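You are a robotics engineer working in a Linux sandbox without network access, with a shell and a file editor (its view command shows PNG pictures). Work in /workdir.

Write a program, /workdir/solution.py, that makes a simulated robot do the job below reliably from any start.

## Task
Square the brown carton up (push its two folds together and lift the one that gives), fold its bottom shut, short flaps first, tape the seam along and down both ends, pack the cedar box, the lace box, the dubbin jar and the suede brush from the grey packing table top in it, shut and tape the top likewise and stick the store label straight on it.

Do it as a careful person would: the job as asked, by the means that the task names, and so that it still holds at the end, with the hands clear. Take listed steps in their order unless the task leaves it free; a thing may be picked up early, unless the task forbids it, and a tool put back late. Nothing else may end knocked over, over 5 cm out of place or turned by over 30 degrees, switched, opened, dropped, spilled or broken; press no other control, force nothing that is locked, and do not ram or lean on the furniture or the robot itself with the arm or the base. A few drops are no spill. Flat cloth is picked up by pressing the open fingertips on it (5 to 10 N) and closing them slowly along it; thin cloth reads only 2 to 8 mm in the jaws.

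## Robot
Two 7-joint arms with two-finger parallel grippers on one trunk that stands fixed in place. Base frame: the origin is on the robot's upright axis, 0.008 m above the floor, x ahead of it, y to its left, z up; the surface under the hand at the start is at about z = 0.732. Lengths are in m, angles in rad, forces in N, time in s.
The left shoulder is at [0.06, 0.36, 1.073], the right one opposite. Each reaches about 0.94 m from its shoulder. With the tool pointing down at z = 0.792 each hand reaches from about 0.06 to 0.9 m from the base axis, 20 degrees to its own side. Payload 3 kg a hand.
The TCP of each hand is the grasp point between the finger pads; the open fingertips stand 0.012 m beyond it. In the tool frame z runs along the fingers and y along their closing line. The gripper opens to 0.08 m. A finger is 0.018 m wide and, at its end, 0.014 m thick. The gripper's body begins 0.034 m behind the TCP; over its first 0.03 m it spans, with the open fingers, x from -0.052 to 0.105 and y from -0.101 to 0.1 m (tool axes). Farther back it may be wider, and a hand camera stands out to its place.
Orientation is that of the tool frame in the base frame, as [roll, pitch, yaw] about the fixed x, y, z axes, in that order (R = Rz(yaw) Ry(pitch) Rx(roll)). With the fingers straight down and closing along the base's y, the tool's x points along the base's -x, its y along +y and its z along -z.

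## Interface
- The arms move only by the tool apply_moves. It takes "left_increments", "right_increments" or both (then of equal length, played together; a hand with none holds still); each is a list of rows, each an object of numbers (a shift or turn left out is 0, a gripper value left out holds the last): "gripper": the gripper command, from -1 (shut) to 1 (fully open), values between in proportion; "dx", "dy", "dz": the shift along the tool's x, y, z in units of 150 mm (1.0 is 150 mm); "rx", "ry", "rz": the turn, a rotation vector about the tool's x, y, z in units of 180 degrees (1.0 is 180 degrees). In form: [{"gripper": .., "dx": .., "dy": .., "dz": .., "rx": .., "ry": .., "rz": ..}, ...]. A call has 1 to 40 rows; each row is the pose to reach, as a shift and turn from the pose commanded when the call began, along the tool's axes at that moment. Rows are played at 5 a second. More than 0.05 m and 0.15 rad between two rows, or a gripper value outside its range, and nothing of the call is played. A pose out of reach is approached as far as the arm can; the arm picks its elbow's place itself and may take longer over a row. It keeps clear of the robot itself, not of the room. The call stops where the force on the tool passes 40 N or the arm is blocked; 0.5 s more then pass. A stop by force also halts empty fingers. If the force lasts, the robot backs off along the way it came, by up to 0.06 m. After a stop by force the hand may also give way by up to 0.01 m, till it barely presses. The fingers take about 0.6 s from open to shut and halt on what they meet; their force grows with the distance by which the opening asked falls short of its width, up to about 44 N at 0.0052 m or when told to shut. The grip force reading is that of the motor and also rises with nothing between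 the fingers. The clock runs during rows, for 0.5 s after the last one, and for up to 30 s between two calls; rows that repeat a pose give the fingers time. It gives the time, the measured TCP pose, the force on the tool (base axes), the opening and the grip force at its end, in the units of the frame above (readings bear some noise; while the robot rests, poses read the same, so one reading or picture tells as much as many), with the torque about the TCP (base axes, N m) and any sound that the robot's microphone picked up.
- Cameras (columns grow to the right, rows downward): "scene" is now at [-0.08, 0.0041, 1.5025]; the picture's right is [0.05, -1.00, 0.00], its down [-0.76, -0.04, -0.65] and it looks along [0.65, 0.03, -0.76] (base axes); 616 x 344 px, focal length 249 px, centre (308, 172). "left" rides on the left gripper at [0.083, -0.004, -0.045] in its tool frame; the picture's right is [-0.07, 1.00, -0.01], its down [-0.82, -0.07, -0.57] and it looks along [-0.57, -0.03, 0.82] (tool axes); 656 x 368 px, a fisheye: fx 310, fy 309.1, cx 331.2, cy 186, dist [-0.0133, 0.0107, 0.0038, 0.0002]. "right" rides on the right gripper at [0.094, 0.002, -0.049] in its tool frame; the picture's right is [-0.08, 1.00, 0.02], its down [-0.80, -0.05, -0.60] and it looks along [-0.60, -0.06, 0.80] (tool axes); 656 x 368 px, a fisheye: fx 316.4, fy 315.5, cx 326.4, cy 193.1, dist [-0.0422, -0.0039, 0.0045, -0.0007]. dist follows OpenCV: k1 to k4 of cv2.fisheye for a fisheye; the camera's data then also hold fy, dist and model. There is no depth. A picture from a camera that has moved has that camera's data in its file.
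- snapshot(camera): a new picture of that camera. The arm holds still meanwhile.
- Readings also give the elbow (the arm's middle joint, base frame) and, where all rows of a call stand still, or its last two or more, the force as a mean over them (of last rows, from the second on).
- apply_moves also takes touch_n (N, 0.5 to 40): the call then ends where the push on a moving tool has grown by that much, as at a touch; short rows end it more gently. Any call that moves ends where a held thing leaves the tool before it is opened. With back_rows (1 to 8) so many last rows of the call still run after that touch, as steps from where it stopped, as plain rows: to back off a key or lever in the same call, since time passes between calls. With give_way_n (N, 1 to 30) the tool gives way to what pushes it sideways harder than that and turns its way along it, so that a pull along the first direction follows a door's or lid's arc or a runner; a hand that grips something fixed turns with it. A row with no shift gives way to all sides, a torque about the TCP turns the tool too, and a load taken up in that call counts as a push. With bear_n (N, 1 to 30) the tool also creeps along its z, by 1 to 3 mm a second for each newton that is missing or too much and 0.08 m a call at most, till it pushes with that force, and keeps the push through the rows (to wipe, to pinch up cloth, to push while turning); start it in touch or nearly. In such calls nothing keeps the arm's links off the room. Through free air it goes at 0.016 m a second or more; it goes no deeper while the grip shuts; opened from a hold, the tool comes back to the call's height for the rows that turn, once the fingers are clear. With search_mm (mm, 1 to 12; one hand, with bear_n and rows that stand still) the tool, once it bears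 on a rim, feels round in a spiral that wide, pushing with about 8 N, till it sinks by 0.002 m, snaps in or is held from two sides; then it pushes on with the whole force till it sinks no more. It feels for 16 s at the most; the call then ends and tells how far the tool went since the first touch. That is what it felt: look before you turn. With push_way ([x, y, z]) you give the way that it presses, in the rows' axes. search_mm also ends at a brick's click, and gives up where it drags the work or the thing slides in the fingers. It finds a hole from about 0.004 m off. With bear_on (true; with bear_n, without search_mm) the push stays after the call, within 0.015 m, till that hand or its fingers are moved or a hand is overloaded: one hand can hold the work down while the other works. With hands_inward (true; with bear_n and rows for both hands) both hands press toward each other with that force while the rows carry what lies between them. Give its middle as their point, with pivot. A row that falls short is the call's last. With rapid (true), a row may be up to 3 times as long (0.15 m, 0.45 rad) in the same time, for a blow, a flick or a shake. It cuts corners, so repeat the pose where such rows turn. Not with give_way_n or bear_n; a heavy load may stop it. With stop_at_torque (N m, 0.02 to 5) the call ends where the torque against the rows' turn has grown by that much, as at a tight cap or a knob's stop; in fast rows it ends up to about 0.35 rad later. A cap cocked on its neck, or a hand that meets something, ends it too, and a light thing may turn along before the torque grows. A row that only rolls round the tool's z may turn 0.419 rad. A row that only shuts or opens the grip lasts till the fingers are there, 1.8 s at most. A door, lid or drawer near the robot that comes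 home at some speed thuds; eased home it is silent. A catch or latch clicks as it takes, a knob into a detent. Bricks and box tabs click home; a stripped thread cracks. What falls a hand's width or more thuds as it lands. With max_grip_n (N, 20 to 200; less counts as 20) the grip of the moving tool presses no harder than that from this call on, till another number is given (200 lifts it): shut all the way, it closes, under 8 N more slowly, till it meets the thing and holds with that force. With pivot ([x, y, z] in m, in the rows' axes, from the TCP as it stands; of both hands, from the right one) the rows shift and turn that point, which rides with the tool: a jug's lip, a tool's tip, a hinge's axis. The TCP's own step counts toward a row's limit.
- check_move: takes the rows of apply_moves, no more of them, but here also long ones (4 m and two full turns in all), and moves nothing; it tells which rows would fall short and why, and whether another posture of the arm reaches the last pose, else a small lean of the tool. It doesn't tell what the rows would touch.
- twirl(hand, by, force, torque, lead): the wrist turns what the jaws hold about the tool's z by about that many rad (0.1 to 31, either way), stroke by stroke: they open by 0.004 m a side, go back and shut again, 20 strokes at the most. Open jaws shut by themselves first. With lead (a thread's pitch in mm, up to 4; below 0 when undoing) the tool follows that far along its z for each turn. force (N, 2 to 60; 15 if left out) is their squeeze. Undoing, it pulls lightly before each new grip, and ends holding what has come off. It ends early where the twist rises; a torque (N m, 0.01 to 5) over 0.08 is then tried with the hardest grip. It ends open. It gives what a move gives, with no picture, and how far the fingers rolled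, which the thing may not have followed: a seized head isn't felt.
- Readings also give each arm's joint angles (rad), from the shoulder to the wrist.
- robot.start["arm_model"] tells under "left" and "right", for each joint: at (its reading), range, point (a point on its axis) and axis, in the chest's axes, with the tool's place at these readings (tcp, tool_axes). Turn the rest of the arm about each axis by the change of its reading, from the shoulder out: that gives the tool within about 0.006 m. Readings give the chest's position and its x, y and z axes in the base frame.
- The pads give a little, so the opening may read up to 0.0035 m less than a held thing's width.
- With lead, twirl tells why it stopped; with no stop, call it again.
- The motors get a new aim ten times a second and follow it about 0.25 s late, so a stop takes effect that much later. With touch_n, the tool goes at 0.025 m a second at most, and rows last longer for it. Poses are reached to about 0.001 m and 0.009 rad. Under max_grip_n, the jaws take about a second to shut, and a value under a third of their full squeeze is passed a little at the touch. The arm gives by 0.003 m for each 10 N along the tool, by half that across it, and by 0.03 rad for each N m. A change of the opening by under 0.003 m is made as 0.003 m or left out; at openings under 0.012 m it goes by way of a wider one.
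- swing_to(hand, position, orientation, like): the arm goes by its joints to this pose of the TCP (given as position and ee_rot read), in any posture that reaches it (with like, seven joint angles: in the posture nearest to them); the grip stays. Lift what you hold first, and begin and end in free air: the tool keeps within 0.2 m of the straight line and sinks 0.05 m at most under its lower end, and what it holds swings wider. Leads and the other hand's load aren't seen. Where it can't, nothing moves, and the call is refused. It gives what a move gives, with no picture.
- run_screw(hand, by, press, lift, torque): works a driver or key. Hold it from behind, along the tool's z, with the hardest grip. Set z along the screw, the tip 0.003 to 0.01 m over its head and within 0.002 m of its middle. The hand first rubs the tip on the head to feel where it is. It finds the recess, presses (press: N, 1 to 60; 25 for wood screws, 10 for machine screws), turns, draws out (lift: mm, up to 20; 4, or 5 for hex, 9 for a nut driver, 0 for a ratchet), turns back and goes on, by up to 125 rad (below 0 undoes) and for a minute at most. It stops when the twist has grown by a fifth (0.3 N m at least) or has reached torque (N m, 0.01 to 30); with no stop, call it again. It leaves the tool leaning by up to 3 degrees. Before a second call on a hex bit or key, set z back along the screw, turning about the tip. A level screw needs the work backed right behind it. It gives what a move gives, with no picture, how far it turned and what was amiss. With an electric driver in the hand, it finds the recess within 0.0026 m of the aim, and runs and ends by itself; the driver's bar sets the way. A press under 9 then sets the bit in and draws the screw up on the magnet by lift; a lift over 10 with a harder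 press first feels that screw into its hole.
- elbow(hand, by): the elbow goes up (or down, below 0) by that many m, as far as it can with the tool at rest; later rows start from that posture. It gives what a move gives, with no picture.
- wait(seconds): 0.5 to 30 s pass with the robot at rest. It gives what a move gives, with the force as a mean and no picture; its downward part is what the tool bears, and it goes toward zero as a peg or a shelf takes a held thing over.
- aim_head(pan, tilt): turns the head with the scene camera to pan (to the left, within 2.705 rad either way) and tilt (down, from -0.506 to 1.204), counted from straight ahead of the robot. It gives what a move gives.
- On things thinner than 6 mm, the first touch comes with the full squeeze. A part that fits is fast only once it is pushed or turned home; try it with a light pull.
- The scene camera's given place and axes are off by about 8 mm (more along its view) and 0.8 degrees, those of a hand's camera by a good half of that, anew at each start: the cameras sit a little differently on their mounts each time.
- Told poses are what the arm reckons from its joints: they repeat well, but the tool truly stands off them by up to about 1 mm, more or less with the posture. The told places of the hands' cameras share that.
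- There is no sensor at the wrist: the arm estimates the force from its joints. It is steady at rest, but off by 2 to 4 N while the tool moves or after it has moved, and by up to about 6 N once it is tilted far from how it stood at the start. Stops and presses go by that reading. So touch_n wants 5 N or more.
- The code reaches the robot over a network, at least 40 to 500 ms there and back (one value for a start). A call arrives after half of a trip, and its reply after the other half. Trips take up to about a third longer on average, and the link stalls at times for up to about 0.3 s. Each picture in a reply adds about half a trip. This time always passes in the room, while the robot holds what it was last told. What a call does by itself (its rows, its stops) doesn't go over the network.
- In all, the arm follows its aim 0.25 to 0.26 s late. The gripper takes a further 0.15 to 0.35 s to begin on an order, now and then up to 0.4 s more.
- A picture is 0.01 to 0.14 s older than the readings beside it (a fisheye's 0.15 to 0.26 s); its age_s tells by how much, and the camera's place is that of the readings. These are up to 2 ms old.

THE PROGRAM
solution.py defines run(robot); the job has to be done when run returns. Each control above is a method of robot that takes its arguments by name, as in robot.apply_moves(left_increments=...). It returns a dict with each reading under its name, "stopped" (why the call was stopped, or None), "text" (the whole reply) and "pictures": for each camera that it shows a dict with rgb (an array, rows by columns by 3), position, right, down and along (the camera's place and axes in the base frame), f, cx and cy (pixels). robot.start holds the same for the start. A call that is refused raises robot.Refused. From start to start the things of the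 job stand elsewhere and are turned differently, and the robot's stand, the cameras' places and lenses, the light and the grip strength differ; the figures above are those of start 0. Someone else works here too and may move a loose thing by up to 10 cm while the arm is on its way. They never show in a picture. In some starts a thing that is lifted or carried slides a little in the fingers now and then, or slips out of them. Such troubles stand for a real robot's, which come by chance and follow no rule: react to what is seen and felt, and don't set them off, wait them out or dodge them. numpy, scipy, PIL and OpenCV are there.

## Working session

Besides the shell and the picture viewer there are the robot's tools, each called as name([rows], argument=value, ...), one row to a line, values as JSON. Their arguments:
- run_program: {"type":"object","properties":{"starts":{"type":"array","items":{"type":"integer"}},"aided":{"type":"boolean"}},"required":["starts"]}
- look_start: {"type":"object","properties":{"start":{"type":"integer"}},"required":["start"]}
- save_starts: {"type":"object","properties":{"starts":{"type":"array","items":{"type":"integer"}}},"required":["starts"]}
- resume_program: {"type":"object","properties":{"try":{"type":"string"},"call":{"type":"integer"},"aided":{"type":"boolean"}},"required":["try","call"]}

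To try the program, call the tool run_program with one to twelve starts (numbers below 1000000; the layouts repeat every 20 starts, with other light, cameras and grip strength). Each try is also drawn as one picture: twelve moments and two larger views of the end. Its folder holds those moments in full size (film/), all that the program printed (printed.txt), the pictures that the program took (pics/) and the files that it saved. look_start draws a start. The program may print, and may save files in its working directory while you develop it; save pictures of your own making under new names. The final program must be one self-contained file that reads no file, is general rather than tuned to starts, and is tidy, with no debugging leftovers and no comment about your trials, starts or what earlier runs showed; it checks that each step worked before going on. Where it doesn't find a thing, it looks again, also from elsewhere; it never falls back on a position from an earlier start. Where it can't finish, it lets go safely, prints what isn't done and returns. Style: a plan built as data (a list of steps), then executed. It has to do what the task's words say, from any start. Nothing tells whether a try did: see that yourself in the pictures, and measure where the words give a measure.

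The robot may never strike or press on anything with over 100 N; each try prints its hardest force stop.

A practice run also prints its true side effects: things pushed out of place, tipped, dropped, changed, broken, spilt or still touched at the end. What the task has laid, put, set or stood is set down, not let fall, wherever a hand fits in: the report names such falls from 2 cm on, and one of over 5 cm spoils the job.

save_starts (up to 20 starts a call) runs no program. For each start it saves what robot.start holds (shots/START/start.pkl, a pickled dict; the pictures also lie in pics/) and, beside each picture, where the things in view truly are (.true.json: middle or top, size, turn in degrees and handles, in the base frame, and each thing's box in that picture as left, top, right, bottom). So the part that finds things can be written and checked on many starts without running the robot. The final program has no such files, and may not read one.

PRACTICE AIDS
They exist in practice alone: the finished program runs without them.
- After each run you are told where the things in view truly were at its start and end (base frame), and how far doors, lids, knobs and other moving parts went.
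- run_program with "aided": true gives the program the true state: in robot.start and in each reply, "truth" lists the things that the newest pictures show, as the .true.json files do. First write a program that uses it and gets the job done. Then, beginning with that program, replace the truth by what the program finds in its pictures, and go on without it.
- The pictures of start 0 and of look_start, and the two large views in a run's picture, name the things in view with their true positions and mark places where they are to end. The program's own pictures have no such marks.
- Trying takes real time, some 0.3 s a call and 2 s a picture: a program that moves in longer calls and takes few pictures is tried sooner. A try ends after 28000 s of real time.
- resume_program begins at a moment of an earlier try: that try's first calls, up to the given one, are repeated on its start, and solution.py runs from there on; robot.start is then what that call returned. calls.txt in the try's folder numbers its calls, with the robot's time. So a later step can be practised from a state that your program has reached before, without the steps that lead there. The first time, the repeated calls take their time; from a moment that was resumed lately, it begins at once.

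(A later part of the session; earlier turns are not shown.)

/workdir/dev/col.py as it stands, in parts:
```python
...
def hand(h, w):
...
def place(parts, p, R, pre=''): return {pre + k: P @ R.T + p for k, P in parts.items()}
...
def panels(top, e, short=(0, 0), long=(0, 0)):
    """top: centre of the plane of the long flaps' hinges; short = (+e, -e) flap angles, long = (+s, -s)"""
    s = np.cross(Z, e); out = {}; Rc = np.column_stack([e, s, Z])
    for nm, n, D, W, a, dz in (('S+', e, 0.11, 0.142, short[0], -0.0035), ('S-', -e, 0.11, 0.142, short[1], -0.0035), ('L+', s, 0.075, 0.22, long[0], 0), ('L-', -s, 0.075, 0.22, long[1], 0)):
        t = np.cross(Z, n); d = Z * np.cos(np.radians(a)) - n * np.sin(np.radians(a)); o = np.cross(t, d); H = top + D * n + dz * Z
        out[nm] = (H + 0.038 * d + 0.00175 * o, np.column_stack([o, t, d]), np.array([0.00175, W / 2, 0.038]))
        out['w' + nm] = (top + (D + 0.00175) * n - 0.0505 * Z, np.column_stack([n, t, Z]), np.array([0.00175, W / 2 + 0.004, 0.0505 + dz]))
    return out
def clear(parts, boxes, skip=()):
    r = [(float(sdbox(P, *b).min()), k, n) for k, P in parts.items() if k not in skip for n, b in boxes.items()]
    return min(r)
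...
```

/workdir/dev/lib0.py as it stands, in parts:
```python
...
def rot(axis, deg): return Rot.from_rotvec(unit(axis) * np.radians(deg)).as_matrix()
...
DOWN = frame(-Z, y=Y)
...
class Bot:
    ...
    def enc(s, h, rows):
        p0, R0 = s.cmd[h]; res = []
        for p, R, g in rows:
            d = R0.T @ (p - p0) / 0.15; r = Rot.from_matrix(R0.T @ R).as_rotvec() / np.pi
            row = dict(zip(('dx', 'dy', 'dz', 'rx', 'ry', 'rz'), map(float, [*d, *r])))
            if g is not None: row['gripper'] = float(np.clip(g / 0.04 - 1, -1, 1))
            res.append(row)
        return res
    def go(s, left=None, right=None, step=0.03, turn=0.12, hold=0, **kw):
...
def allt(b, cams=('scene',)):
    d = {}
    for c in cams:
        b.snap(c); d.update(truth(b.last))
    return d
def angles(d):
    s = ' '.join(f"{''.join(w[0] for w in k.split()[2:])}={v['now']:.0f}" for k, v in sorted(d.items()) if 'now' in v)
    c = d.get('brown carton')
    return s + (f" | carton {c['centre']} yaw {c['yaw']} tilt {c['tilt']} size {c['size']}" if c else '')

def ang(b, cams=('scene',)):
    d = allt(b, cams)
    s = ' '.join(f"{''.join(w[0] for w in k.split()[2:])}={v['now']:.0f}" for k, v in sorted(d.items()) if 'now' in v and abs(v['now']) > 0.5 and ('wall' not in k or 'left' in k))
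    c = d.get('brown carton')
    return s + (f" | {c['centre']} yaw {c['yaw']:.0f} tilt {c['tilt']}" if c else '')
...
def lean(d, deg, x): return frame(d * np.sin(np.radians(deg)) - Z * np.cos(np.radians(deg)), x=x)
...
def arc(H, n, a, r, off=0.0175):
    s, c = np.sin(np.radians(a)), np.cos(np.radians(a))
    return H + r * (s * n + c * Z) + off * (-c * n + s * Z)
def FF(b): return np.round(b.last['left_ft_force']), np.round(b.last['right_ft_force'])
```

View /tmp/a.png

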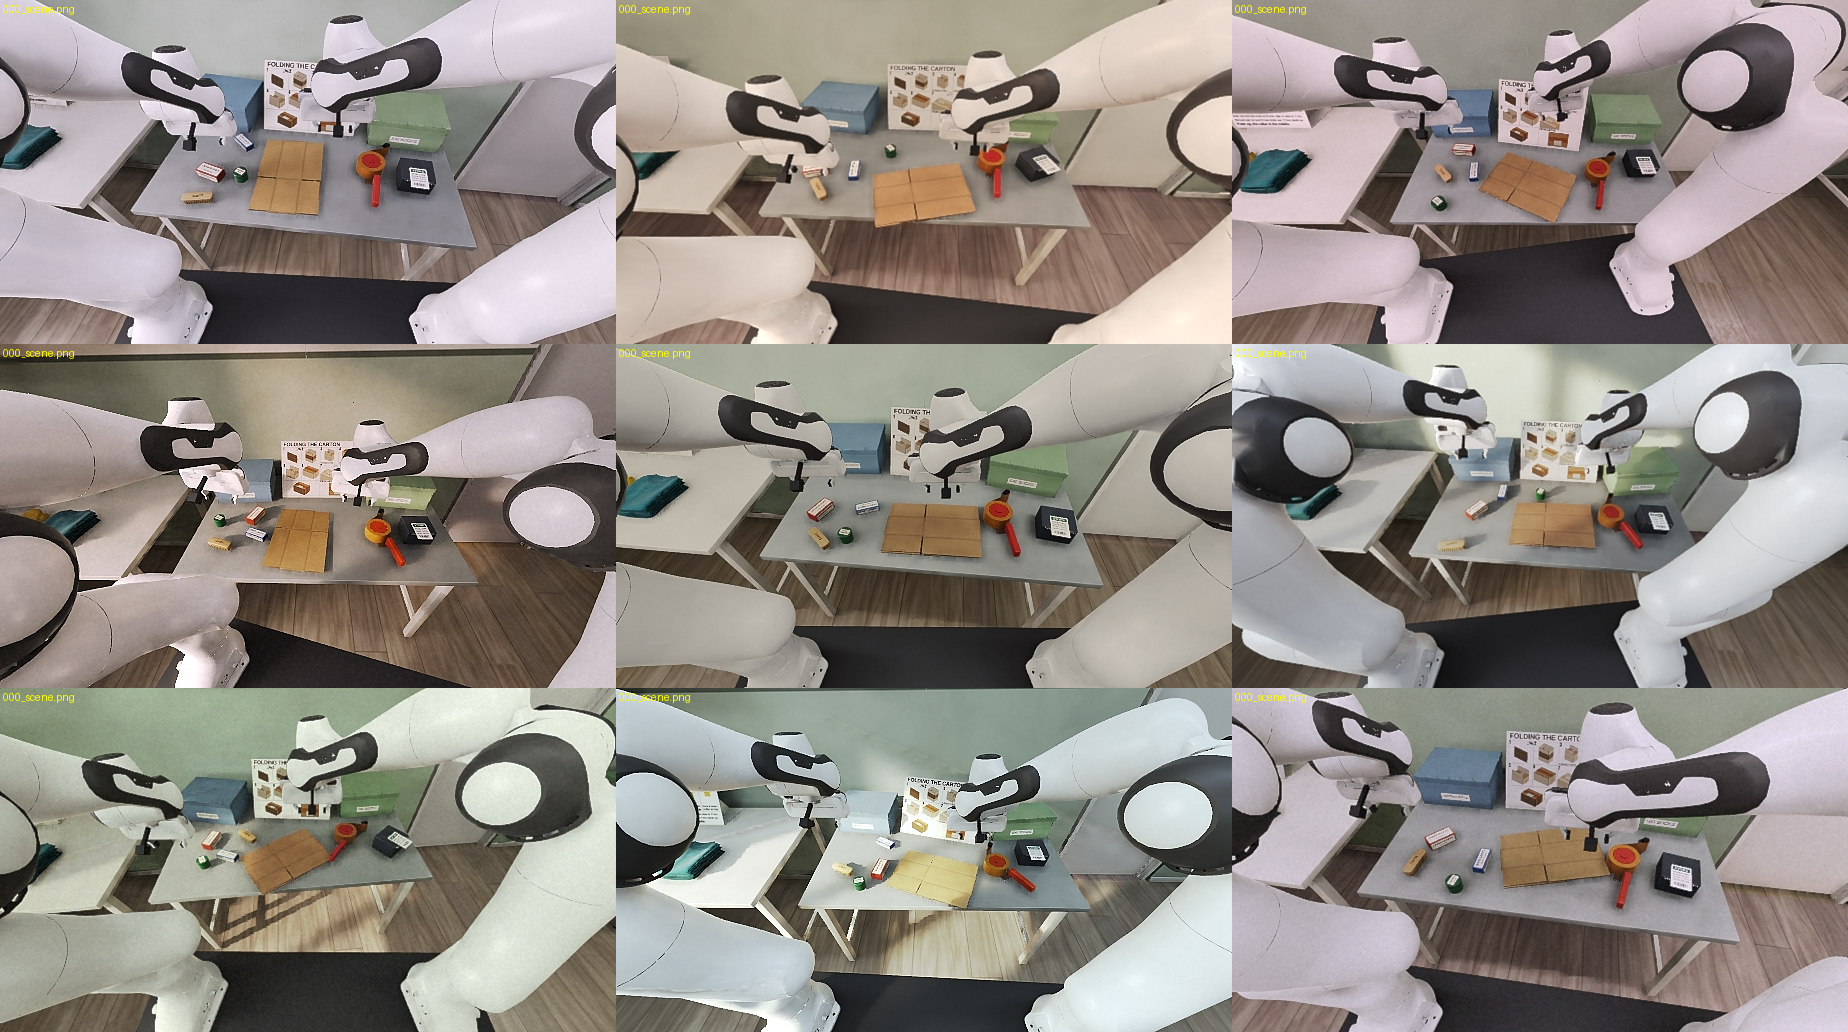

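View /tmp/b.png

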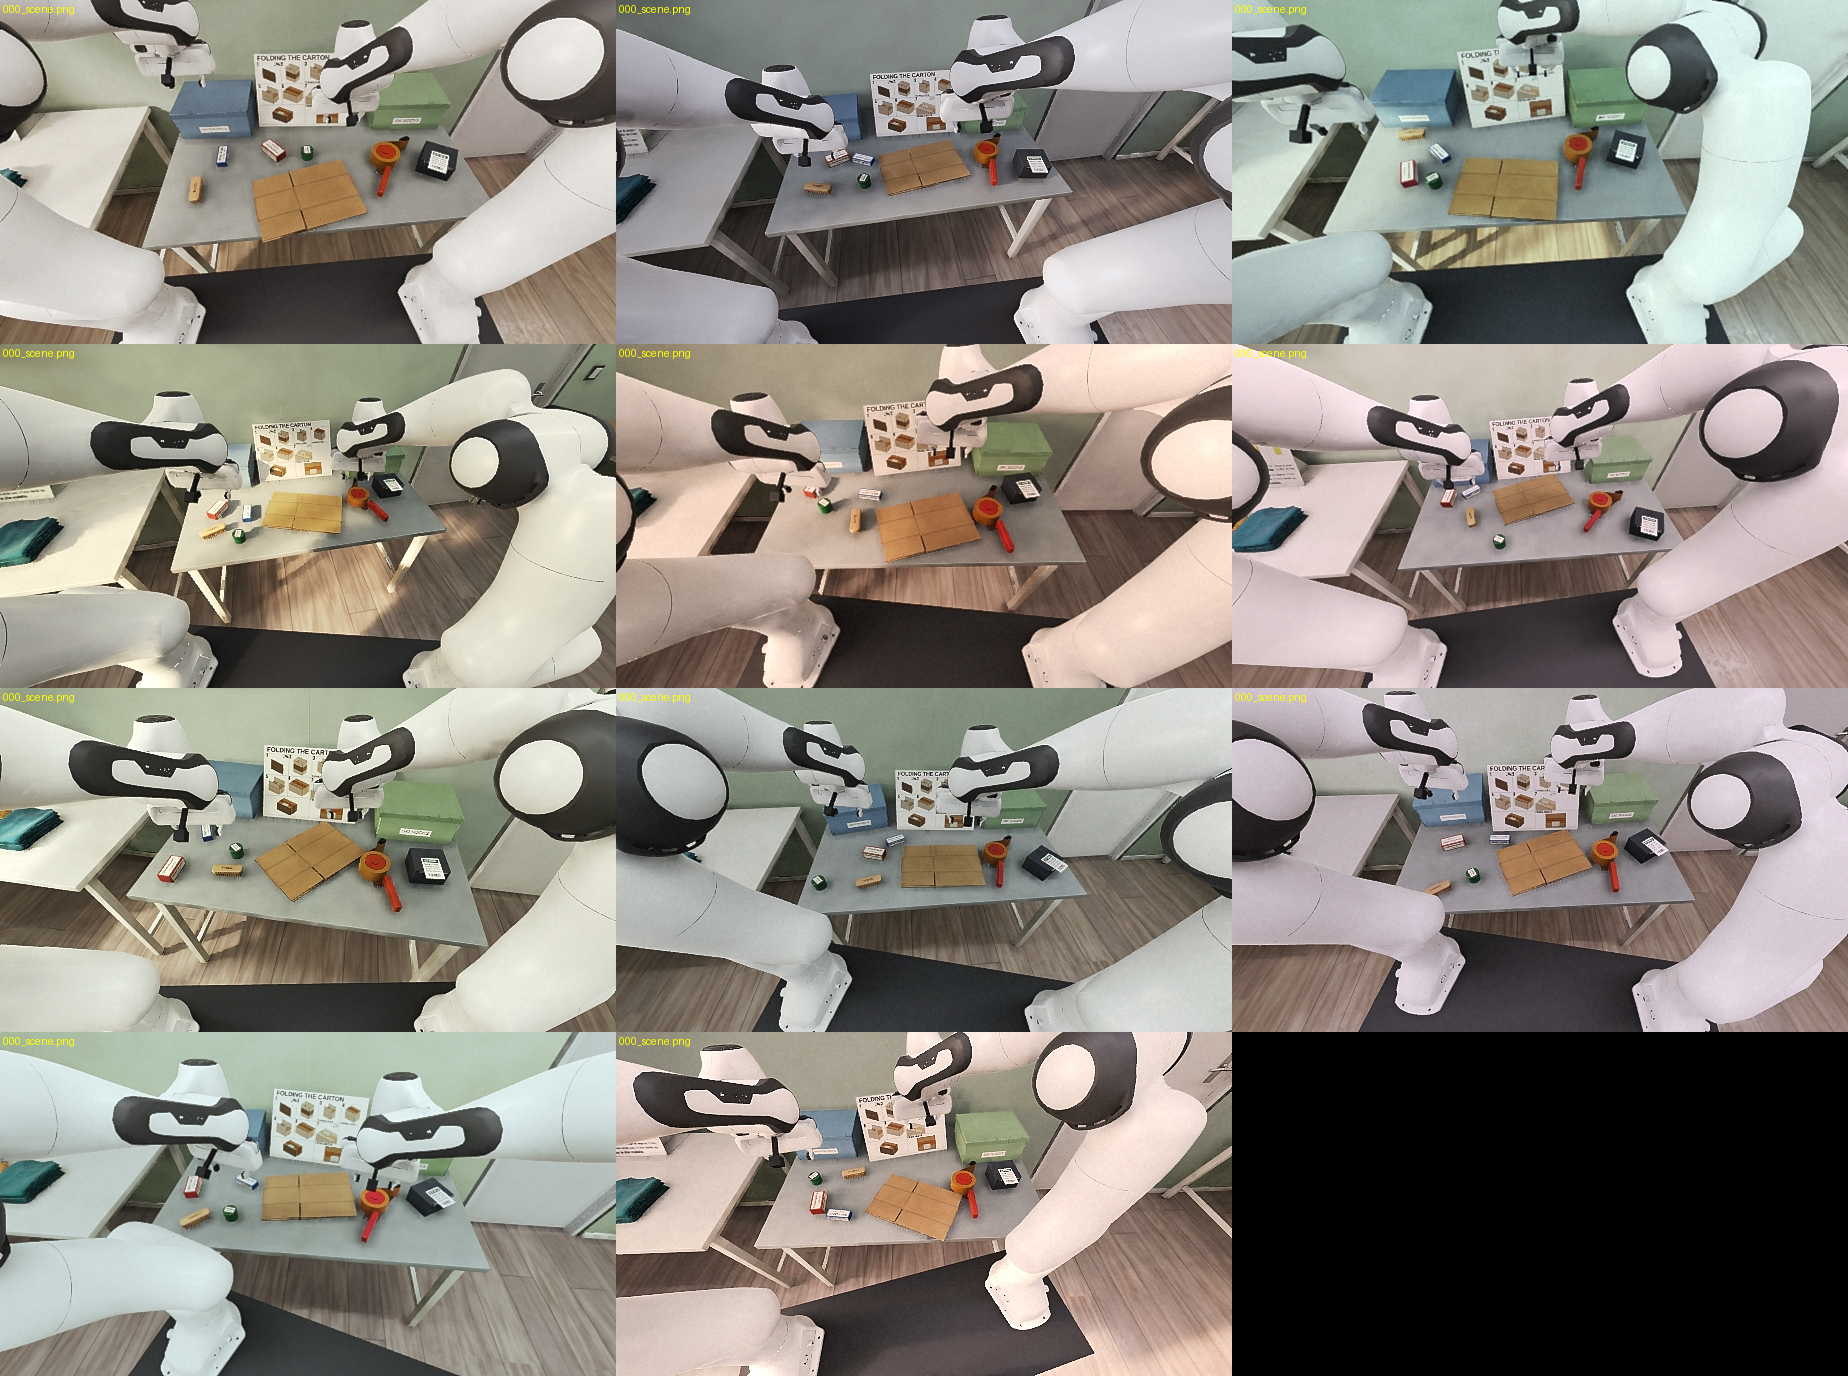

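```bash
cd /workdir/dev; cat > k4.py <<'E'
from col import *
import itertools
e=X; s=Y; top=np.array([0,0,0.1025])
def chk(te,ts,z,b,a,w,short=-50,long=-50):
    R=rot(s,-b)@rot(e,a)@lean(e,0,s); P=place(hand('left',w),np.array([te,ts,z]),R)
    return clear(P,panels(top,e,(short,short),(long,long)))
for sh in (0,-20,-35,-50):
  print('short',sh)
  for te in (0,0.025,0.045,0.06,0.07):
    best=None
    for b in (0,10,17,25,32):
      for a in (10,20,25,30):
        for ts in (0.0,0.01,0.02,0.03):
          lo,hi=0.02,0.16
          if chk(te,ts,hi,b,a,0.055,sh)[0]<0.004: continue
          for _ in range(6):
            m=(lo+hi)/2
            if chk(te,ts,m,b,a,0.055,sh)[0]<0.004: lo=m
            else: hi=m
          if best is None or hi<best[0]: best=(round(hi,3),b,a,ts,chk(te,ts,lo,b,a,0.055,sh)[1:])
    print('  ',te,best)
E
time python3 k4.py
```

```text
short 0
   0 (0.029, 0, 30, 0.03, ('cam', 'L+'))
   0.025 (0.123, 17, 10, 0.03, ('palm', 'S+'))
   0.045 (0.103, 32, 10, 0.0, ('palm', 'S+'))
   0.06 (0.112, 32, 10, 0.03, ('palm', 'S+'))
   0.07 None
short -20
   0 (0.029, 0, 30, 0.03, ('cam', 'L+'))
   0.025 (0.066, 25, 30, 0.03, ('palm', 'S-'))
   0.045 (0.062, 32, 20, 0.01, ('cam', 'L+'))
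   0.06 (0.088, 32, 10, 0.01, ('palm', 'S+'))
   0.07 (0.105, 32, 10, 0.0, ('tip', 'S+'))
short -35
   0 (0.029, 0, 30, 0.03, ('cam', 'L+'))
   0.025 (0.059, 17, 20, 0.01, ('palm', 'S+'))
   0.045 (0.053, 32, 30, 0.03, ('cam', 'L+'))
   0.06 (0.064, 32, 20, 0.01, ('palm', 'S+'))
   0.07 (0.099, 32, 20, 0.03, ('tip', 'S+'))
short -50
   0 (0.029, 0, 30, 0.03, ('cam', 'L+'))
   0.025 (0.055, 17, 20, 0.01, ('palm', 'S+'))
   0.045 (0.053, 32, 30, 0.03, ('cam', 'L+'))
   0.06 (0.057, 32, 25, 0.02, ('cam', 'L+'))
   0.07 (0.094, 32, 10, 0.0, ('tip', 'S+'))
real	0m32.749s
user	0m32.839s
sys	0m0.048s
```

```bash
cd /workdir/dev; cat > k5.py <<'E'
from col import *
e=X; s=Y; top=np.array([0,0,0.1025])
IT={'lace':(0.095,0.04,0.026),'brush':(0.11,0.036,0.032),'cedar':(0.1,0.05,0.036)}
import sys
def ev(nm,te,ts,b,a,off,depth=0.016,fl=-50):
    L,W,H=IT[nm]; R=rot(s,-b)@rot(e,a)@lean(e,0,s)
    c=np.array([-off,0,0.011-depth+H/2]); C=c+np.array([[i*L/2,j*W/2,k*H/2] for i in(-1,1) for j in(-1,1) for k in(-1,1)])
    Cw=C@R.T; z0=0.009-Cw[:,2].min(); pan=panels(top,e,(fl,fl),(fl,fl)); hp=hand('left',W+0.012)
    for z in np.arange(z0,z0+0.02,0.003):
        p=np.array([te,ts,z]); cl=clear(place(hp,p,R),pan)
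        if cl[0]>0.006: break
    else: return None
    Cw=Cw+p; m=min(0.075-abs(Cw[:,1]).max(),0.11-abs(Cw[:,0]).max())
    if m<0.006: return None
    cw=R@c+p
    return round(cw[2]-0.007-H/2,4),round(z-z0,3),round(z,3),cw[:2].round(3),round(m,3),(te,ts,b,a,off),cl
for nm,tes,bs in (('lace',(0.05,0.058),(20,25,30)),('brush',(0.05,0.058),(20,25,30)),('cedar',(0,),(0,))):
  for te in tes:
    r=[ev(nm,te,ts,b,a,off) for b in bs for a in (10,15,20,25) for ts in (0.005,0.012,0.02,0.028) for off in (0.015,0.025,0.033)]
    r=sorted([x for x in r if x],key=lambda x:x[0])
    print(nm,te); [print('   ',x) for x in r[:5]]
E
time python3 k5.py
```

```text
lace 0.05
    (np.float64(0.0232), np.float64(0.0), np.float64(0.06), array([ 0.058, -0.016]), np.float64(0.01), (0.05, 0.012, 25, 20, 0.033), (0.007345059710727008, 'palm', 'S+'))
    (np.float64(0.0262), np.float64(0.003), np.float64(0.061), array([ 0.057, -0.009]), np.float64(0.017), (0.05, 0.012, 25, 20, 0.025), (0.007743552848076134, 'palm', 'S+'))
    (np.float64(0.0263), np.float64(0.0), np.float64(0.066), array([ 0.059, -0.015]), np.float64(0.012), (0.05, 0.012, 25, 25, 0.033), (0.006751285540742434, 'box', 'wL-'))
    (np.float64(0.0263), np.float64(0.0), np.float64(0.062), array([0.058, 0.001]), np.float64(0.021), (0.05, 0.02, 25, 25, 0.025), (0.0062520197607293035, 'palm', 'S+'))
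    (np.float64(0.0263), np.float64(0.0), np.float64(0.066), array([ 0.059, -0.007]), np.float64(0.019), (0.05, 0.02, 25, 25, 0.033), (0.008599316116063169, 'palm', 'S+'))
lace 0.058
    (np.float64(0.0266), np.float64(0.003), np.float64(0.063), array([ 0.067, -0.016]), np.float64(0.01), (0.058, 0.012, 30, 20, 0.033), (0.006794617548041164, 'cam', 'L+'))
    (np.float64(0.0266), np.float64(0.0), np.float64(0.058), array([0.065, 0.01 ]), np.float64(0.012), (0.058, 0.02, 30, 25, 0.015), (0.007077576183703195, 'palm', 'S+'))
    (np.float64(0.0266), np.float64(0.0), np.float64(0.062), array([0.067, 0.001]), np.float64(0.01), (0.058, 0.02, 30, 25, 0.025), (0.0098812846796001, 'palm', 'S+'))
    (np.float64(0.0266), np.float64(0.0), np.float64(0.065), array([ 0.069, -0.007]), np.float64(0.008), (0.058, 0.02, 30, 25, 0.033), (0.01047250884208774, 'tip', 'wS+'))
    (np.float64(0.0266), np.float64(0.0), np.float64(0.065), array([0.069, 0.001]), np.float64(0.008), (0.058, 0.028, 30, 25, 0.033), (0.0076857593682798705, 'cam', 'L+'))
brush 0.05
    (np.float64(0.0243), np.float64(0.0), np.float64(0.061), array([0.057, 0.002]), np.float64(0.016), (0.05, 0.012, 25, 20, 0.015), (0.008118707116255052, 'palm', 'S+'))
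    (np.float64(0.0243), np.float64(0.0), np.float64(0.064), array([ 0.058, -0.008]), np.float64(0.01), (0.05, 0.012, 25, 20, 0.025), (0.0104932573562648, 'palm', 'S+'))
    (np.float64(0.0243), np.float64(0.0), np.float64(0.064), array([0.058, 0.   ]), np.float64(0.018), (0.05, 0.02, 25, 20, 0.025), (0.006430783590493639, 'cam', 'L+'))
    (np.float64(0.0243), np.float64(0.0), np.float64(0.067), array([ 0.059, -0.007]), np.float64(0.011), (0.05, 0.02, 25, 20, 0.033), (0.008330423782501428, 'cam', 'L+'))
    (np.float64(0.0243), np.float64(0.0), np.float64(0.064), array([ 0.059, -0.008]), np.float64(0.01), (0.05, 0.012, 30, 20, 0.025), (0.007357420458471544, 'cam', 'L+'))
brush 0.058
    (np.float64(0.0243), np.float64(0.0), np.float64(0.067), array([ 0.067, -0.007]), np.float64(0.011), (0.058, 0.02, 25, 20, 0.033), (0.007250596670780292, 'palm', 'S+'))
    (np.float64(0.0243), np.float64(0.0), np.float64(0.064), array([ 0.067, -0.008]), np.float64(0.01), (0.058, 0.012, 30, 20, 0.025), (0.007357420458471544, 'cam', 'L+'))
    (np.float64(0.0273), np.float64(0.003), np.float64(0.067), array([ 0.066, -0.008]), np.float64(0.01), (0.058, 0.012, 25, 20, 0.025), (0.007649089808129417, 'palm', 'S+'))
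    (np.float64(0.0273), np.float64(0.003), np.float64(0.067), array([0.066, 0.   ]), np.float64(0.013), (0.058, 0.02, 25, 20, 0.025), (0.007649089808129417, 'palm', 'S+'))
    (np.float64(0.0273), np.float64(0.003), np.float64(0.064), array([0.066, 0.002]), np.float64(0.012), (0.058, 0.012, 30, 20, 0.015), (0.007386544451458591, 'cam', 'L+'))
cedar 0
    (np.float64(0.0143), np.float64(0.0), np.float64(0.056), array([ 0.   , -0.006]), np.float64(0.016), (0, 0.005, 0, 15, 0.015), (0.007999999999999995, 'palm', 'wS+'))
    (np.float64(0.0143), np.float64(0.0), np.float64(0.058), array([ 0.   , -0.016]), np.float64(0.006), (0, 0.005, 0, 15, 0.025), (0.007999999999999995, 'palm', 'wS+'))
    (np.float64(0.0143), np.float64(0.0), np.float64(0.056), array([0.   , 0.001]), np.float64(0.021), (0, 0.012, 0, 15, 0.015), (0.006181250031866587, 'cam', 'L+'))
    (np.float64(0.0143), np.float64(0.0), np.float64(0.058), array([ 0.   , -0.009]), np.float64(0.013), (0, 0.012, 0, 15, 0.025), (0.007999999999999995, 'palm', 'wS+'))
    (np.float64(0.0173), np.float64(0.003), np.float64(0.063), array([ 0.   , -0.009]), np.float64(0.014), (0, 0.02, 0, 15, 0.033), (0.0069058865266658255, 'cam', 'L+'))
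real	0m9.918s
user	0m9.924s
sys	0m0.090s
```

```bash
cd /workdir/dev; cat > e22.py <<'E'
def run(robot):
    b = Bot(robot); zt = 0.737; b.strict = False
    def where():
        d = allt(b, ('left', 'scene')); w = d.get('brown carton back wall'); f = d.get('brown carton'); o = []
        if w: o.append(np.array(w['centre']) - 0.0767 * Y)
        if f: o.append(np.array(f['centre']) + 0.0767 * Y)
        c = np.mean(o, 0); c[2] = zt; l, r = d.get('brown carton left wall'), d.get('brown carton right wall')
        e = rot(Z, (f['yaw'] + 90) % 180 - 90) @ X if f else X
        if l and r: c[:2] = ((np.array(l['centre']) + r['centre']) / 2)[:2]
        return c, e, d
    c, e, d = where(); s = np.cross(Z, e); top = c + 0.099 * Z; print(c, e, angles(d))
    def P(side, a, r=0.062, off=0.016):
        n = side * e; R = lean(-n, 8, -e)
        return (arc(top + 0.11 * n, n, a, r, off), R, 0)
    def mv(aa, **k): b.go(left=[P(1, a, **k) for a in aa], right=[P(-1, a, **k) for a in aa], step=0.012, hold=1)
    b.go(left=[([0.6, 0.25, 1.05], DOWN, 0)], right=[([0.45, -0.2, 1.05], DOWN, 0)])
    mv([0], r=0.16, off=0.022); mv([0], off=0.022)
    mv(list(range(0, 105, 15)) + [105]); print(*FF(b), ang(b)); mv([90, 75, 60, 45]); mv([45], r=0.16); print(ang(b))
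    b.go(right=[([0.45, -0.3, 1.1], DOWN)], left=[([0.6, 0.25, 1.0], DOWN, 0.08)])
    for nm, te, ts, z, bb, a, off in (('suede brush', 0.055, 0.016, 0.063, 27, 20, 0.025), ('lace box', -0.053, 0.014, 0.059, -27, 20, 0.03), ('cedar box', 0, 0.008, 0.056, 0, 15, 0.015), ('dubbin jar', 0, 0.0, 0.084, 0, 8, 0)):
        c, e, d = where(); s = np.cross(Z, e); it = d[nm]; L, W, H = it['size']; x = rot(Z, it['yaw']) @ X
        if x @ [-0.7, 0.7, 0] < 0: x = -x
        if 'jar' in nm: x = s; ts = (np.array(d['cedar box']['centre']) - c) @ s + 0.002; te = (np.array(d['cedar box']['centre']) - c) @ e
        R = lean(e, 0, x); p = np.array(it['centre']) + off * x + (H / 2 - 0.005) * Z
        b.go(left=[(p + 0.2 * Z, R, 0.075), (p + 0.04 * Z, R, 0.075)]); b.go(left=[(p, R, 0.075)], step=0.01); b.go(left=[(p, R, 0)], hold=5, max_grip_n=20); w = b.last['left_gripper_width']; print(nm, w, b.last['left_grasp_force'])
        Q = rot(s, -bb) @ rot(e, a) @ lean(e, 0, s); q = c + te * e + ts * s + z * Z
        o = b.go(left=[(p + 0.2 * Z, R, 0), (q + 0.17 * Z - te * e, Q, 0), (q + 0.05 * Z - 0.4 * te * e, Q, 0)])
        if o['stopped']: b.go(left=[(b.cmd['left'][0] + 0.1 * Z, b.cmd['left'][1], 0.08)]); continue
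        b.go(left=[(q, Q, 0)], step=0.006, hold=1); print('  at', *FF(b), allt(b, ('left',))[nm])
        b.go(left=[(q, Q, W + 0.012)], hold=3); print(b.last['text'][-200:] if 'heard' in b.last['text'] else '')
        b.go(left=[(q + 0.05 * Z - 0.4 * te * e, Q), (q + 0.17 * Z - te * e, Q)], step=0.02); c2, e2, d = where(); print('  ->', d[nm], np.array(d[nm]['centre']) - c2, c2 - c)
    print(angles(d))
E
cat lib0.py e22.py > ../solution.py
```

```text
(no output)
```

resume_program(try="036_start14", call=201, aided=true)

```text
start 14: the program ran to its end; ended at 436 s after 54 calls; force stops 1, the hardest at 60 N; side effects: lace box was let fall 3 cm into its place; suede brush was let fall 2 cm into its place; picture: runs/040_start14/film.png
truly, at the start (base frame, m): brown carton middle [0.674, 0.004, 0.739], turned -76.0 degrees; cedar box middle [0.731, 0.35, 0.755], turned 171.0 degrees; brown carton inside top [0.631, -0.007, 0.815], turned -76.0 degrees; lace box middle [0.765, 0.243, 0.75], turned 123.0 degrees; dubbin jar middle [0.424, 0.099, 0.759], turned -125.0 degrees; suede brush middle [0.583, 0.23, 0.753], turned -171.0 degrees; store label middle [0.383, -0.528, 0.812], turned -118.0 degrees; brown carton back bottom flap middle [0.624, -0.163, 0.748], turned to 0.0 degrees (shut 90.0, open 0.0); red tape gun middle [0.55, -0.37, 0.766], turned -44.0 degrees; brown carton back wall middle [0.71, -0.142, 0.748], turned to 178.0 degrees (shut 90.0, open 0.0); brown carton left bottom flap middle [0.583, 0.017, 0.745], turned to 0.0 degrees (shut 90.0, open 0.0); brown carton left wall middle [0.666, 0.038, 0.745], turned to 2.0 degrees (shut 90.0, open 0.0); brown carton front bottom flap middle [0.588, -0.018, 0.739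], turned to 0.0 degrees (shut 90.0, open 0.0); brown carton left top flap middle [0.748, 0.058, 0.745], turned to 0.0 degrees (shut 90.0, open 0.0); brown carton back top flap middle [0.797, -0.12, 0.748], turned to 0.0 degrees (shut 90.0, open 0.0); brown carton front top flap middle [0.76, 0.025, 0.739], turned to 0.0 degrees (shut 90.0, open 0.0)
truly, at the end (base frame, m): brown carton middle [0.63, -0.099, 0.789], turned 177.0 degrees; cedar box middle [0.633, -0.018, 0.759], turned 91.0 degrees; brown carton inside top [0.634, -0.023, 0.745], turned 177.0 degrees; lace box middle [0.74, 0.275, 0.75], turned 118.0 degrees; dubbin jar middle [0.633, -0.011, 0.799], turned -124.0 degrees; suede brush middle [0.696, -0.012, 0.76], turned 90.0 degrees; store label middle [0.383, -0.528, 0.812], turned -118.0 degrees; brown carton back top flap middle [0.633, 0.085, 0.863], turned to -52.8 degrees (shut 90.0, open 0.0); brown carton left top flap middle [0.748, -0.028, 0.874], turned to -7.2 degrees (shut 90.0, open 0.0); brown carton right top flap middle [0.508, -0.017, 0.873], turned to -16.6 degrees (shut 90.0, open 0.0); brown carton front top flap middle [0.629, -0.13, 0.863], turned to -52.7 degrees (shut 90.0, open 0.0); brown carton back wall middle [0.632, 0.054, 0.789], turned to 92.4 degrees (shut 90.0, open 0.0); brown carton right wall middle [0.519, -0.017, 0.789], turned to 87.6 degrees (shut 90.0, open 0.0); brown carton left wall middle [0.743, -0.028, 0.789], turned to 87.6 degrees (shut 90.0, open 0.0); brown carton back bottom flap middle [0.63, 0.016, 0.739], turned to 90.2 degrees (shut 90.0, open 0.0); brown carton front bottom flap middle [0.632, -0.061, 0.739], turned to 90.2 degrees (shut 90.0, open 0.0)
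truly, parts that move: brown carton back bottom flap turns from 90 (shut) to 0 (open) degrees: 0 at the start, 0 to 90.2 on the way, 90.2 at the end; brown carton back wall turns from 90 (shut) to 0 (open) degrees: 178 at the start, 92.4 to 178 on the way, 92.4 at the end; brown carton left bottom flap turns from 90 (shut) to 0 (open) degrees: 0 at the start, 0 to 89.9 on the way, 89.9 at the end; brown carton left wall turns from 90 (shut) to 0 (open) degrees: 2 at the start, 2 to 87.6 on the way, 87.6 at the end; brown carton front bottom flap turns from 90 (shut) to 0 (open) degrees: 0 at the start, 0 to 90.2 on the way, 90.2 at the end; brown carton left top flap turns from 90 (shut) to 0 (open) degrees: 0 at the start, -19.7 to 0 on the way, -7.2 at the end; brown carton back top flap turns from 90 (shut) to 0 (open) degrees: 0 at the start, -52.9 to 0 on the way, -52.8 at the end; brown carton front top flap turns from 90 (shut) to 0 (open) degrees: 0 at the start, -53 to 0 on the way, -52.7 at the end
[ 0.6265 -0.003   0.737 ] [ 0.9998 -0.0175  0.    ] bbf=90 btf=-53 bw=92 ftf=-53 ltf=-0 lw=88 rbf=90 rtf=0 rw=88 | carton [0.628, -0.08, 0.789] yaw 179.0 tilt 90 size [0.22, 0.101, 0.004]
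  !! left stopped  err [-0.0535 -0.0011  0.0643] 0.003 
  !! right stopped  err [ 0.0479 -0.0017  0.0627] 0.004 
[-3.  0.  0.] [ 4. -1.  2.] bbf=90 btf=-53 ftf=-53 lbf=90 ltf=-19 lw=88 rbf=90 rtf=-26 | [0.628, -0.08, 0.789] yaw 179 tilt 90
  !! left stopped  err [-0.0905  0.0008 -0.0604] 0.003 
  !! right stopped  err [ 0.0697 -0.001  -0.0623] 0.004 
bbf=90 btf=-53 ftf=-53 lbf=90 ltf=-19 lw=88 rbf=90 rtf=-39 | [0.628, -0.08, 0.789] yaw 179 tilt 90
suede brush 0.036 17.5
  at [-0. -2.  2.] [-1.  1.  0.] {'name': 'suede brush', 'centre': [0.684, -0.017, 0.784], 'size': [0.11, 0.036, 0.032], 'yaw': 95.0, 'tilt': 34, 'foot_top_z': [0.746, 0.823]}

  -> {'name': 'suede brush', 'centre': [0.696, -0.012, 0.76], 'size': [0.11, 0.036, 0.032], 'yaw': 90.0, 'tilt': 0, 'foot_top_z': [0.744, 0.776]} [0.065  0.0105 0.023 ] [ 0.0095 -0.0135  0.    ]
  !! left stopped stopped in row 16 (left hand): the force on the tool passed its limit at 60 N (the reading err [ 0.0045 -0.0004  0.0378] 0.022 
lace box 0.0387 21.1
  !! left stopped stopped in row 5 (left hand): the held thing left the tool; the commanded pose is now the  err [0.1483 0.2754 0.0299] 0.907 
cedar box 0.0496 19.9
  at [-2.  0.  2.] [ 1. -0.  1.] {'name': 'cedar box', 'centre': [0.632, -0.023, 0.771], 'size': [0.1, 0.05, 0.036], 'yaw': 90.0, 'tilt': 14, 'foot_top_z': [0.74, 0.801]}

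  -> {'name': 'cedar box', 'centre': [0.633, -0.018, 0.759], 'size': [0.1, 0.05, 0.036], 'yaw': 91.0, 'tilt': 0, 'foot_top_z': [0.74, 0.777]} [0.002  0.0045 0.022 ] [0. 0. 0.]
dubbin jar 0.0512 17.6
  at [0. 1. 1.] [-2.  1. -1.] {'name': 'dubbin jar', 'centre': [0.633, -0.014, 0.805], 'size': [0.052, 0.052, 0.044], 'yaw': -126.0, 'tilt': 8, 'foot_top_z': [0.778, 0.832]}

  -> {'name': 'dubbin jar', 'centre': [0.633, -0.011, 0.799], 'size': [0.052, 0.052, 0.044], 'yaw': -124.0, 'tilt': 0, 'foot_top_z': [0.776, 0.821]} [0.002  0.0115 0.062 ] [0. 0. 0.]
bbf=90 btf=-53 bw=92 fbf=90 ftf=-53 ltf=-7 lw=88 rbf=90 rtf=-17 rw=88 | carton [0.63, -0.099, 0.789] yaw 177.0 tilt 90 size [0.22, 0.101, 0.004]
```

```bash
cd /workdir/runs/040_start14; sed -n 200,225p calls.txt | cut -c1-220; ls film pics | head -60
```

```text
200 338.2 s apply_moves
201 341.7 s apply_moves
202 341.8 s snapshot
203 341.9 s snapshot
204 343.9 s apply_moves
205 351.3 s apply_moves
206 353.9 s apply_moves
207 355.7 s apply_moves
208 355.8 s snapshot
209 356.6 s apply_moves
210 357.4 s apply_moves
211 357.4 s snapshot
212 360.8 s apply_moves
213 360.9 s snapshot
214 361.1 s snapshot
215 363.5 s apply_moves
216 364.9 s apply_moves
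217 368.8 s apply_moves
218 375.0 s apply_moves
219 377.7 s apply_moves
220 377.8 s snapshot
221 379.4 s apply_moves
222 382.0 s apply_moves
223 382.0 s snapshot
224 382.1 s snapshot
225 382.2 s snapshot
film:
00_338s.png
01_342s.png
02_356s.png
03_357s.png
04_361s.png
05_382s.png
06_382s.png
07_395s.png
08_415s.png
09_415s.png
10_435s.png
11_436s.png

pics:
251_left.json
251_left.png
252_scene.json
252_scene.png
257_scene.json
257_scene.png
260_scene.json
260_scene.png
262_left.json
262_left.png
263_scene.json
263_scene.png
269_left.json
269_left.png
273_left.json
273_left.png
274_scene.json
274_scene.png
275_left.json
275_left.png
276_scene.json
276_scene.png
282_left.json
282_left.png
283_scene.json
283_scene.png
289_left.json
289_left.png
292_left.json
292_left.png
293_scene.json
293_scene.png
294_left.json
294_left.png
295_scene.json
295_scene.png
301_left.json
301_left.png
304_left.json
304_left.png
305_scene.json
305_scene.png
```

View /workdir/runs/040_start14/film.png

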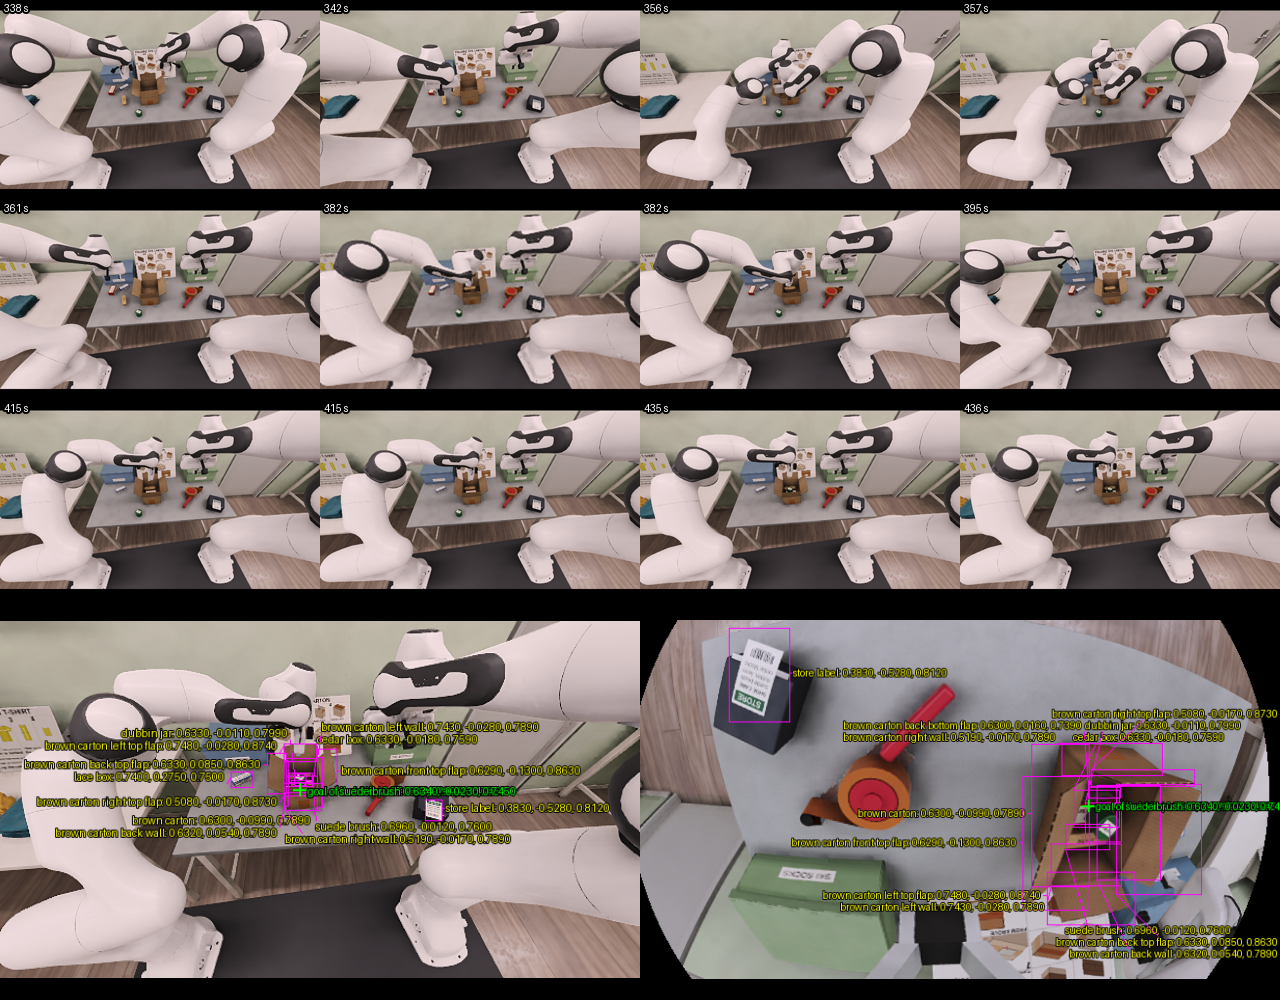

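```bash
cd /workdir/dev
cat > e23.py <<'E'
def run(robot):
    b = Bot(robot); zt = 0.737; b.strict = False
    c = np.array([0.6265, -0.003, zt]); e = rot(Z, -1) @ X; s = np.cross(Z, e); top = c + 0.099 * Z
    def P(side, a, r=0.062, off=0.016):
        n = side * e; R = lean(-n, 8, -e)
        return (arc(top + 0.11 * n, n, a, r, off), R, 0)
    print(b.last['text'])
    aa = list(range(0, 105, 15)) + [105]
    rows = b.rows({'left': [P(1, a) for a in aa], 'right': [P(-1, a) for a in aa]}, 0.012)
    o = robot.check_move(**{h + '_increments': b.enc(h, rows[h]) for h in rows}); print({k: v for k, v in o.items()})
    o = b.go(left=[P(1, a) for a in aa], right=[P(-1, a) for a in aa], step=0.012); print(o['text'])
E
cat lib0.py e23.py > ../solution.py
```

```text
(no output)
```

resume_program(try="040_start14", call=206, aided=true)

```text
start 14: the program ran to its end; ended at 356 s after 2 calls; force stops 0; side effects: kit carton left top is still touched; kit carton right top is still touched; picture: runs/041_start14/film.png
truly, at the start (base frame, m): brown carton middle [0.674, 0.004, 0.739], turned -76.0 degrees; cedar box middle [0.731, 0.35, 0.755], turned 171.0 degrees; brown carton inside top [0.631, -0.007, 0.815], turned -76.0 degrees; lace box middle [0.765, 0.243, 0.75], turned 123.0 degrees; dubbin jar middle [0.424, 0.099, 0.759], turned -125.0 degrees; suede brush middle [0.583, 0.23, 0.753], turned -171.0 degrees; store label middle [0.383, -0.528, 0.812], turned -118.0 degrees; brown carton back bottom flap middle [0.624, -0.163, 0.748], turned to 0.0 degrees (shut 90.0, open 0.0); red tape gun middle [0.55, -0.37, 0.766], turned -44.0 degrees; brown carton back wall middle [0.71, -0.142, 0.748], turned to 178.0 degrees (shut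 90.0, open 0.0); brown carton left bottom flap middle [0.583, 0.017, 0.745], turned to 0.0 degrees (shut 90.0, open 0.0); brown carton left wall middle [0.666, 0.038, 0.745], turned to 2.0 degrees (shut 90.0, open 0.0); brown carton front bottom flap middle [0.588, -0.018, 0.739], turned to 0.0 degrees (shut 90.0, open 0.0); brown carton left top flap middle [0.748, 0.058, 0.745], turned to 0.0 degrees (shut 90.0, open 0.0); brown carton back top flap middle [0.797, -0.12, 0.748], turned to 0.0 degrees (shut 90.0, open 0.0); brown carton front top flap middle [0.76, 0.025, 0.739], turned to 0.0 degrees (shut 90.0, open 0.0)
truly, at the end (base frame, m): brown carton middle [0.628, -0.081, 0.789], turned 178.0 degrees; cedar box middle [0.731, 0.35, 0.755], turned 171.0 degrees; lace box middle [0.765, 0.243, 0.75], turned 123.0 degrees; dubbin jar middle [0.424, 0.099, 0.759], turned -125.0 degrees; suede brush middle [0.583, 0.229, 0.753], turned -171.0 degrees; store label middle [0.383, -0.528, 0.812], turned -118.0 degrees; brown carton left top flap middle [0.751, -0.007, 0.872], turned to -18.5 degrees (shut 90.0, open 0.0); brown carton right top flap middle [0.499, -0.001, 0.871], turned to -24.5 degrees (shut 90.0, open 0.0); brown carton left wall middle [0.739, -0.007, 0.789], turned to 87.6 degrees (shut 90.0, open 0.0); brown carton right wall middle [0.515, -0.001, 0.789], turned to 87.6 degrees (shut 90.0, open 0.0); brown carton front top flap middle [0.627, -0.111, 0.863], turned to -52.9 degrees (shut 90.0, open 0.0); brown carton left bottom flap middle [0.701, -0.007, 0.742], turned to 89.9 degrees (shut 90.0, open 0.0); brown carton right bottom flap middle [0.553, 0.0, 0.742], turned to 89.9 degrees (shut 90.0, open 0.0); brown carton back top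 flap middle [0.627, 0.104, 0.863], turned to -52.9 degrees (shut 90.0, open 0.0); brown carton back wall middle [0.626, 0.073, 0.789], turned to 92.4 degrees (shut 90.0, open 0.0); brown carton front bottom flap middle [0.629, -0.042, 0.739], turned to 90.2 degrees (shut 90.0, open 0.0)
truly, parts that move: brown carton back bottom flap turns from 90 (shut) to 0 (open) degrees: 0 at the start, 0 to 90.2 on the way, 90.2 at the end; brown carton back wall turns from 90 (shut) to 0 (open) degrees: 178 at the start, 92.4 to 178 on the way, 92.4 at the end; brown carton left bottom flap turns from 90 (shut) to 0 (open) degrees: 0 at the start, 0 to 89.9 on the way, 89.9 at the end; brown carton left wall turns from 90 (shut) to 0 (open) degrees: 2 at the start, 2 to 87.6 on the way, 87.6 at the end; brown carton front bottom flap turns from 90 (shut) to 0 (open) degrees: 0 at the start, 0 to 90.2 on the way, 90.2 at the end; brown carton left top flap turns from 90 (shut) to 0 (open) degrees: 0 at the start, -18.5 to 0 on the way, -18.5 at the end; brown carton back top flap turns from 90 (shut) to 0 (open) degrees: 0 at the start, -52.9 to 0 on the way, -52.9 at the end; brown carton front top flap turns from 90 (shut) to 0 (open) degrees: 0 at the start, -53 to 0 on the way, -52.9 at the end
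ow': 87.6, 'shut_open': [90.0, 0.0]}, {'name': 'brown carton front top flap', 'centre': [0.628, -0.111, 0.863], 'handles': [[0.627, -0.135, 0.881]], 'moves': 'turns', 'axis': [-1.0, 0.02, 0.0], 'pivot': [0.628, -0.08, 0.84], 'now': -53.0, 'shut_open': [90.0, 0.0]}, {'name': 'brown carton back top flap', 'centre': [0.626, 0.104, 0.863], 'handles': [[0.626, 0.128, 0.881]], 'moves': 'turns', 'axis': [1.0, -0.02, 0.0], 'pivot': [0.625, 0.073, 0.84], 'now': -52.9, 'shut_open': [90.0, 0.0]}, {'name': 'brown carton right bottom flap', 'centre': [0.553, -0.001, 0.742], 'handles': [[0.583, -0.024, 0.742]], 'moves': 'turns', 'axis': [0.02, -1.0, 0.0], 'pivot': [0.515, -0.002, 0.743], 'now': 89.9, 'shut_open': [90.0, 0.0]}, {'name': 'brown carton left bottom flap', 'centre': [0.7, -0.006, 0.742], 'handles': [[0.67, 0.017, 0.742]], 'moves': 'turns', 'axis': [-0.02, 1.0, 0.0], 'pivot': [0.738, -0.005, 0.743], 'now': 89.9, 'shut_open': [90.0, 0.0]}, {'name': 'brown carton back wall', 'centre': [0.625, 0.073, 0.789], 'moves': 'turns', 'axis': [0.0, 0.0, -1.0], 'pivot': [0.515, 0.074, 0.789], 'now': 92.4, 'shut_open': [90.0, 0.0]}, {'name': 'brown carton back bottom flap', 'centre': [0.624, 0.035, 0.739], 'handles': [[0.588, 0.006, 0.739]], 'moves': 'turns', 'axis': [-1.0, 0.02, 0.0], 'pivot': [0.625, 0.073, 0.739], 'now': 90.2, 'shut_open': [90.0, 0.0]}], 'pictures': {}}
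  !! left stopped  err [-0.0537  0.      0.0643] 0.006 
  !! right stopped  err [ 0.0483 -0.0011  0.0642] 0.008 
time_s: 355.7
left_position: [0.7468, -0.006, 0.8997]
left_ee_rot: [-3.138, -0.142, 3.119]
left_ft_force: [-3.2, 0.3, 0.5]
left_moment: [0.25, 0.07, 0.14]
left_gripper_width: 0.0
left_grasp_force: 34.4
left_joint angles: [0.309, 1.375, 0.838, 0.37, -0.742, 1.632, 0.56]
left_elbow: [0.347, 0.2038, 1.0799]
left hand out of reach, approached as far as the arm can: row 5 (row 5: the arm is stretched; short by 0.006 m and 0.0 rad)
right_position: [0.5008, -0.0011, 0.8996]
right_ee_rot: [3.14, 0.147, 3.126]
right_ft_force: [3.7, -0.9, 1.3]
right_moment: [0.18, 0.02, -0.07]
right_gripper_width: 0.0
right_grasp_force: 34.3
right_joint angles: [0.33, 0.291, 0.358, 2.224, -0.368, 0.559, 0.99]
right_elbow: [0.2072, -0.2789, 1.3531]
left joints allow a turn about the tool's z of: [4.189, -1.571]
right joints allow a turn about the tool's z of: [1.222, -5.061]
chest position: [-0.0003, 0.0, 1.073]
chest axes: [[1.0, 0.0, 0.0001], [0.0, 1.0, 0.0001], [-0.0001, -0.0001, 1.0]]
head pan, tilt: [-0.152, 0.862]
```

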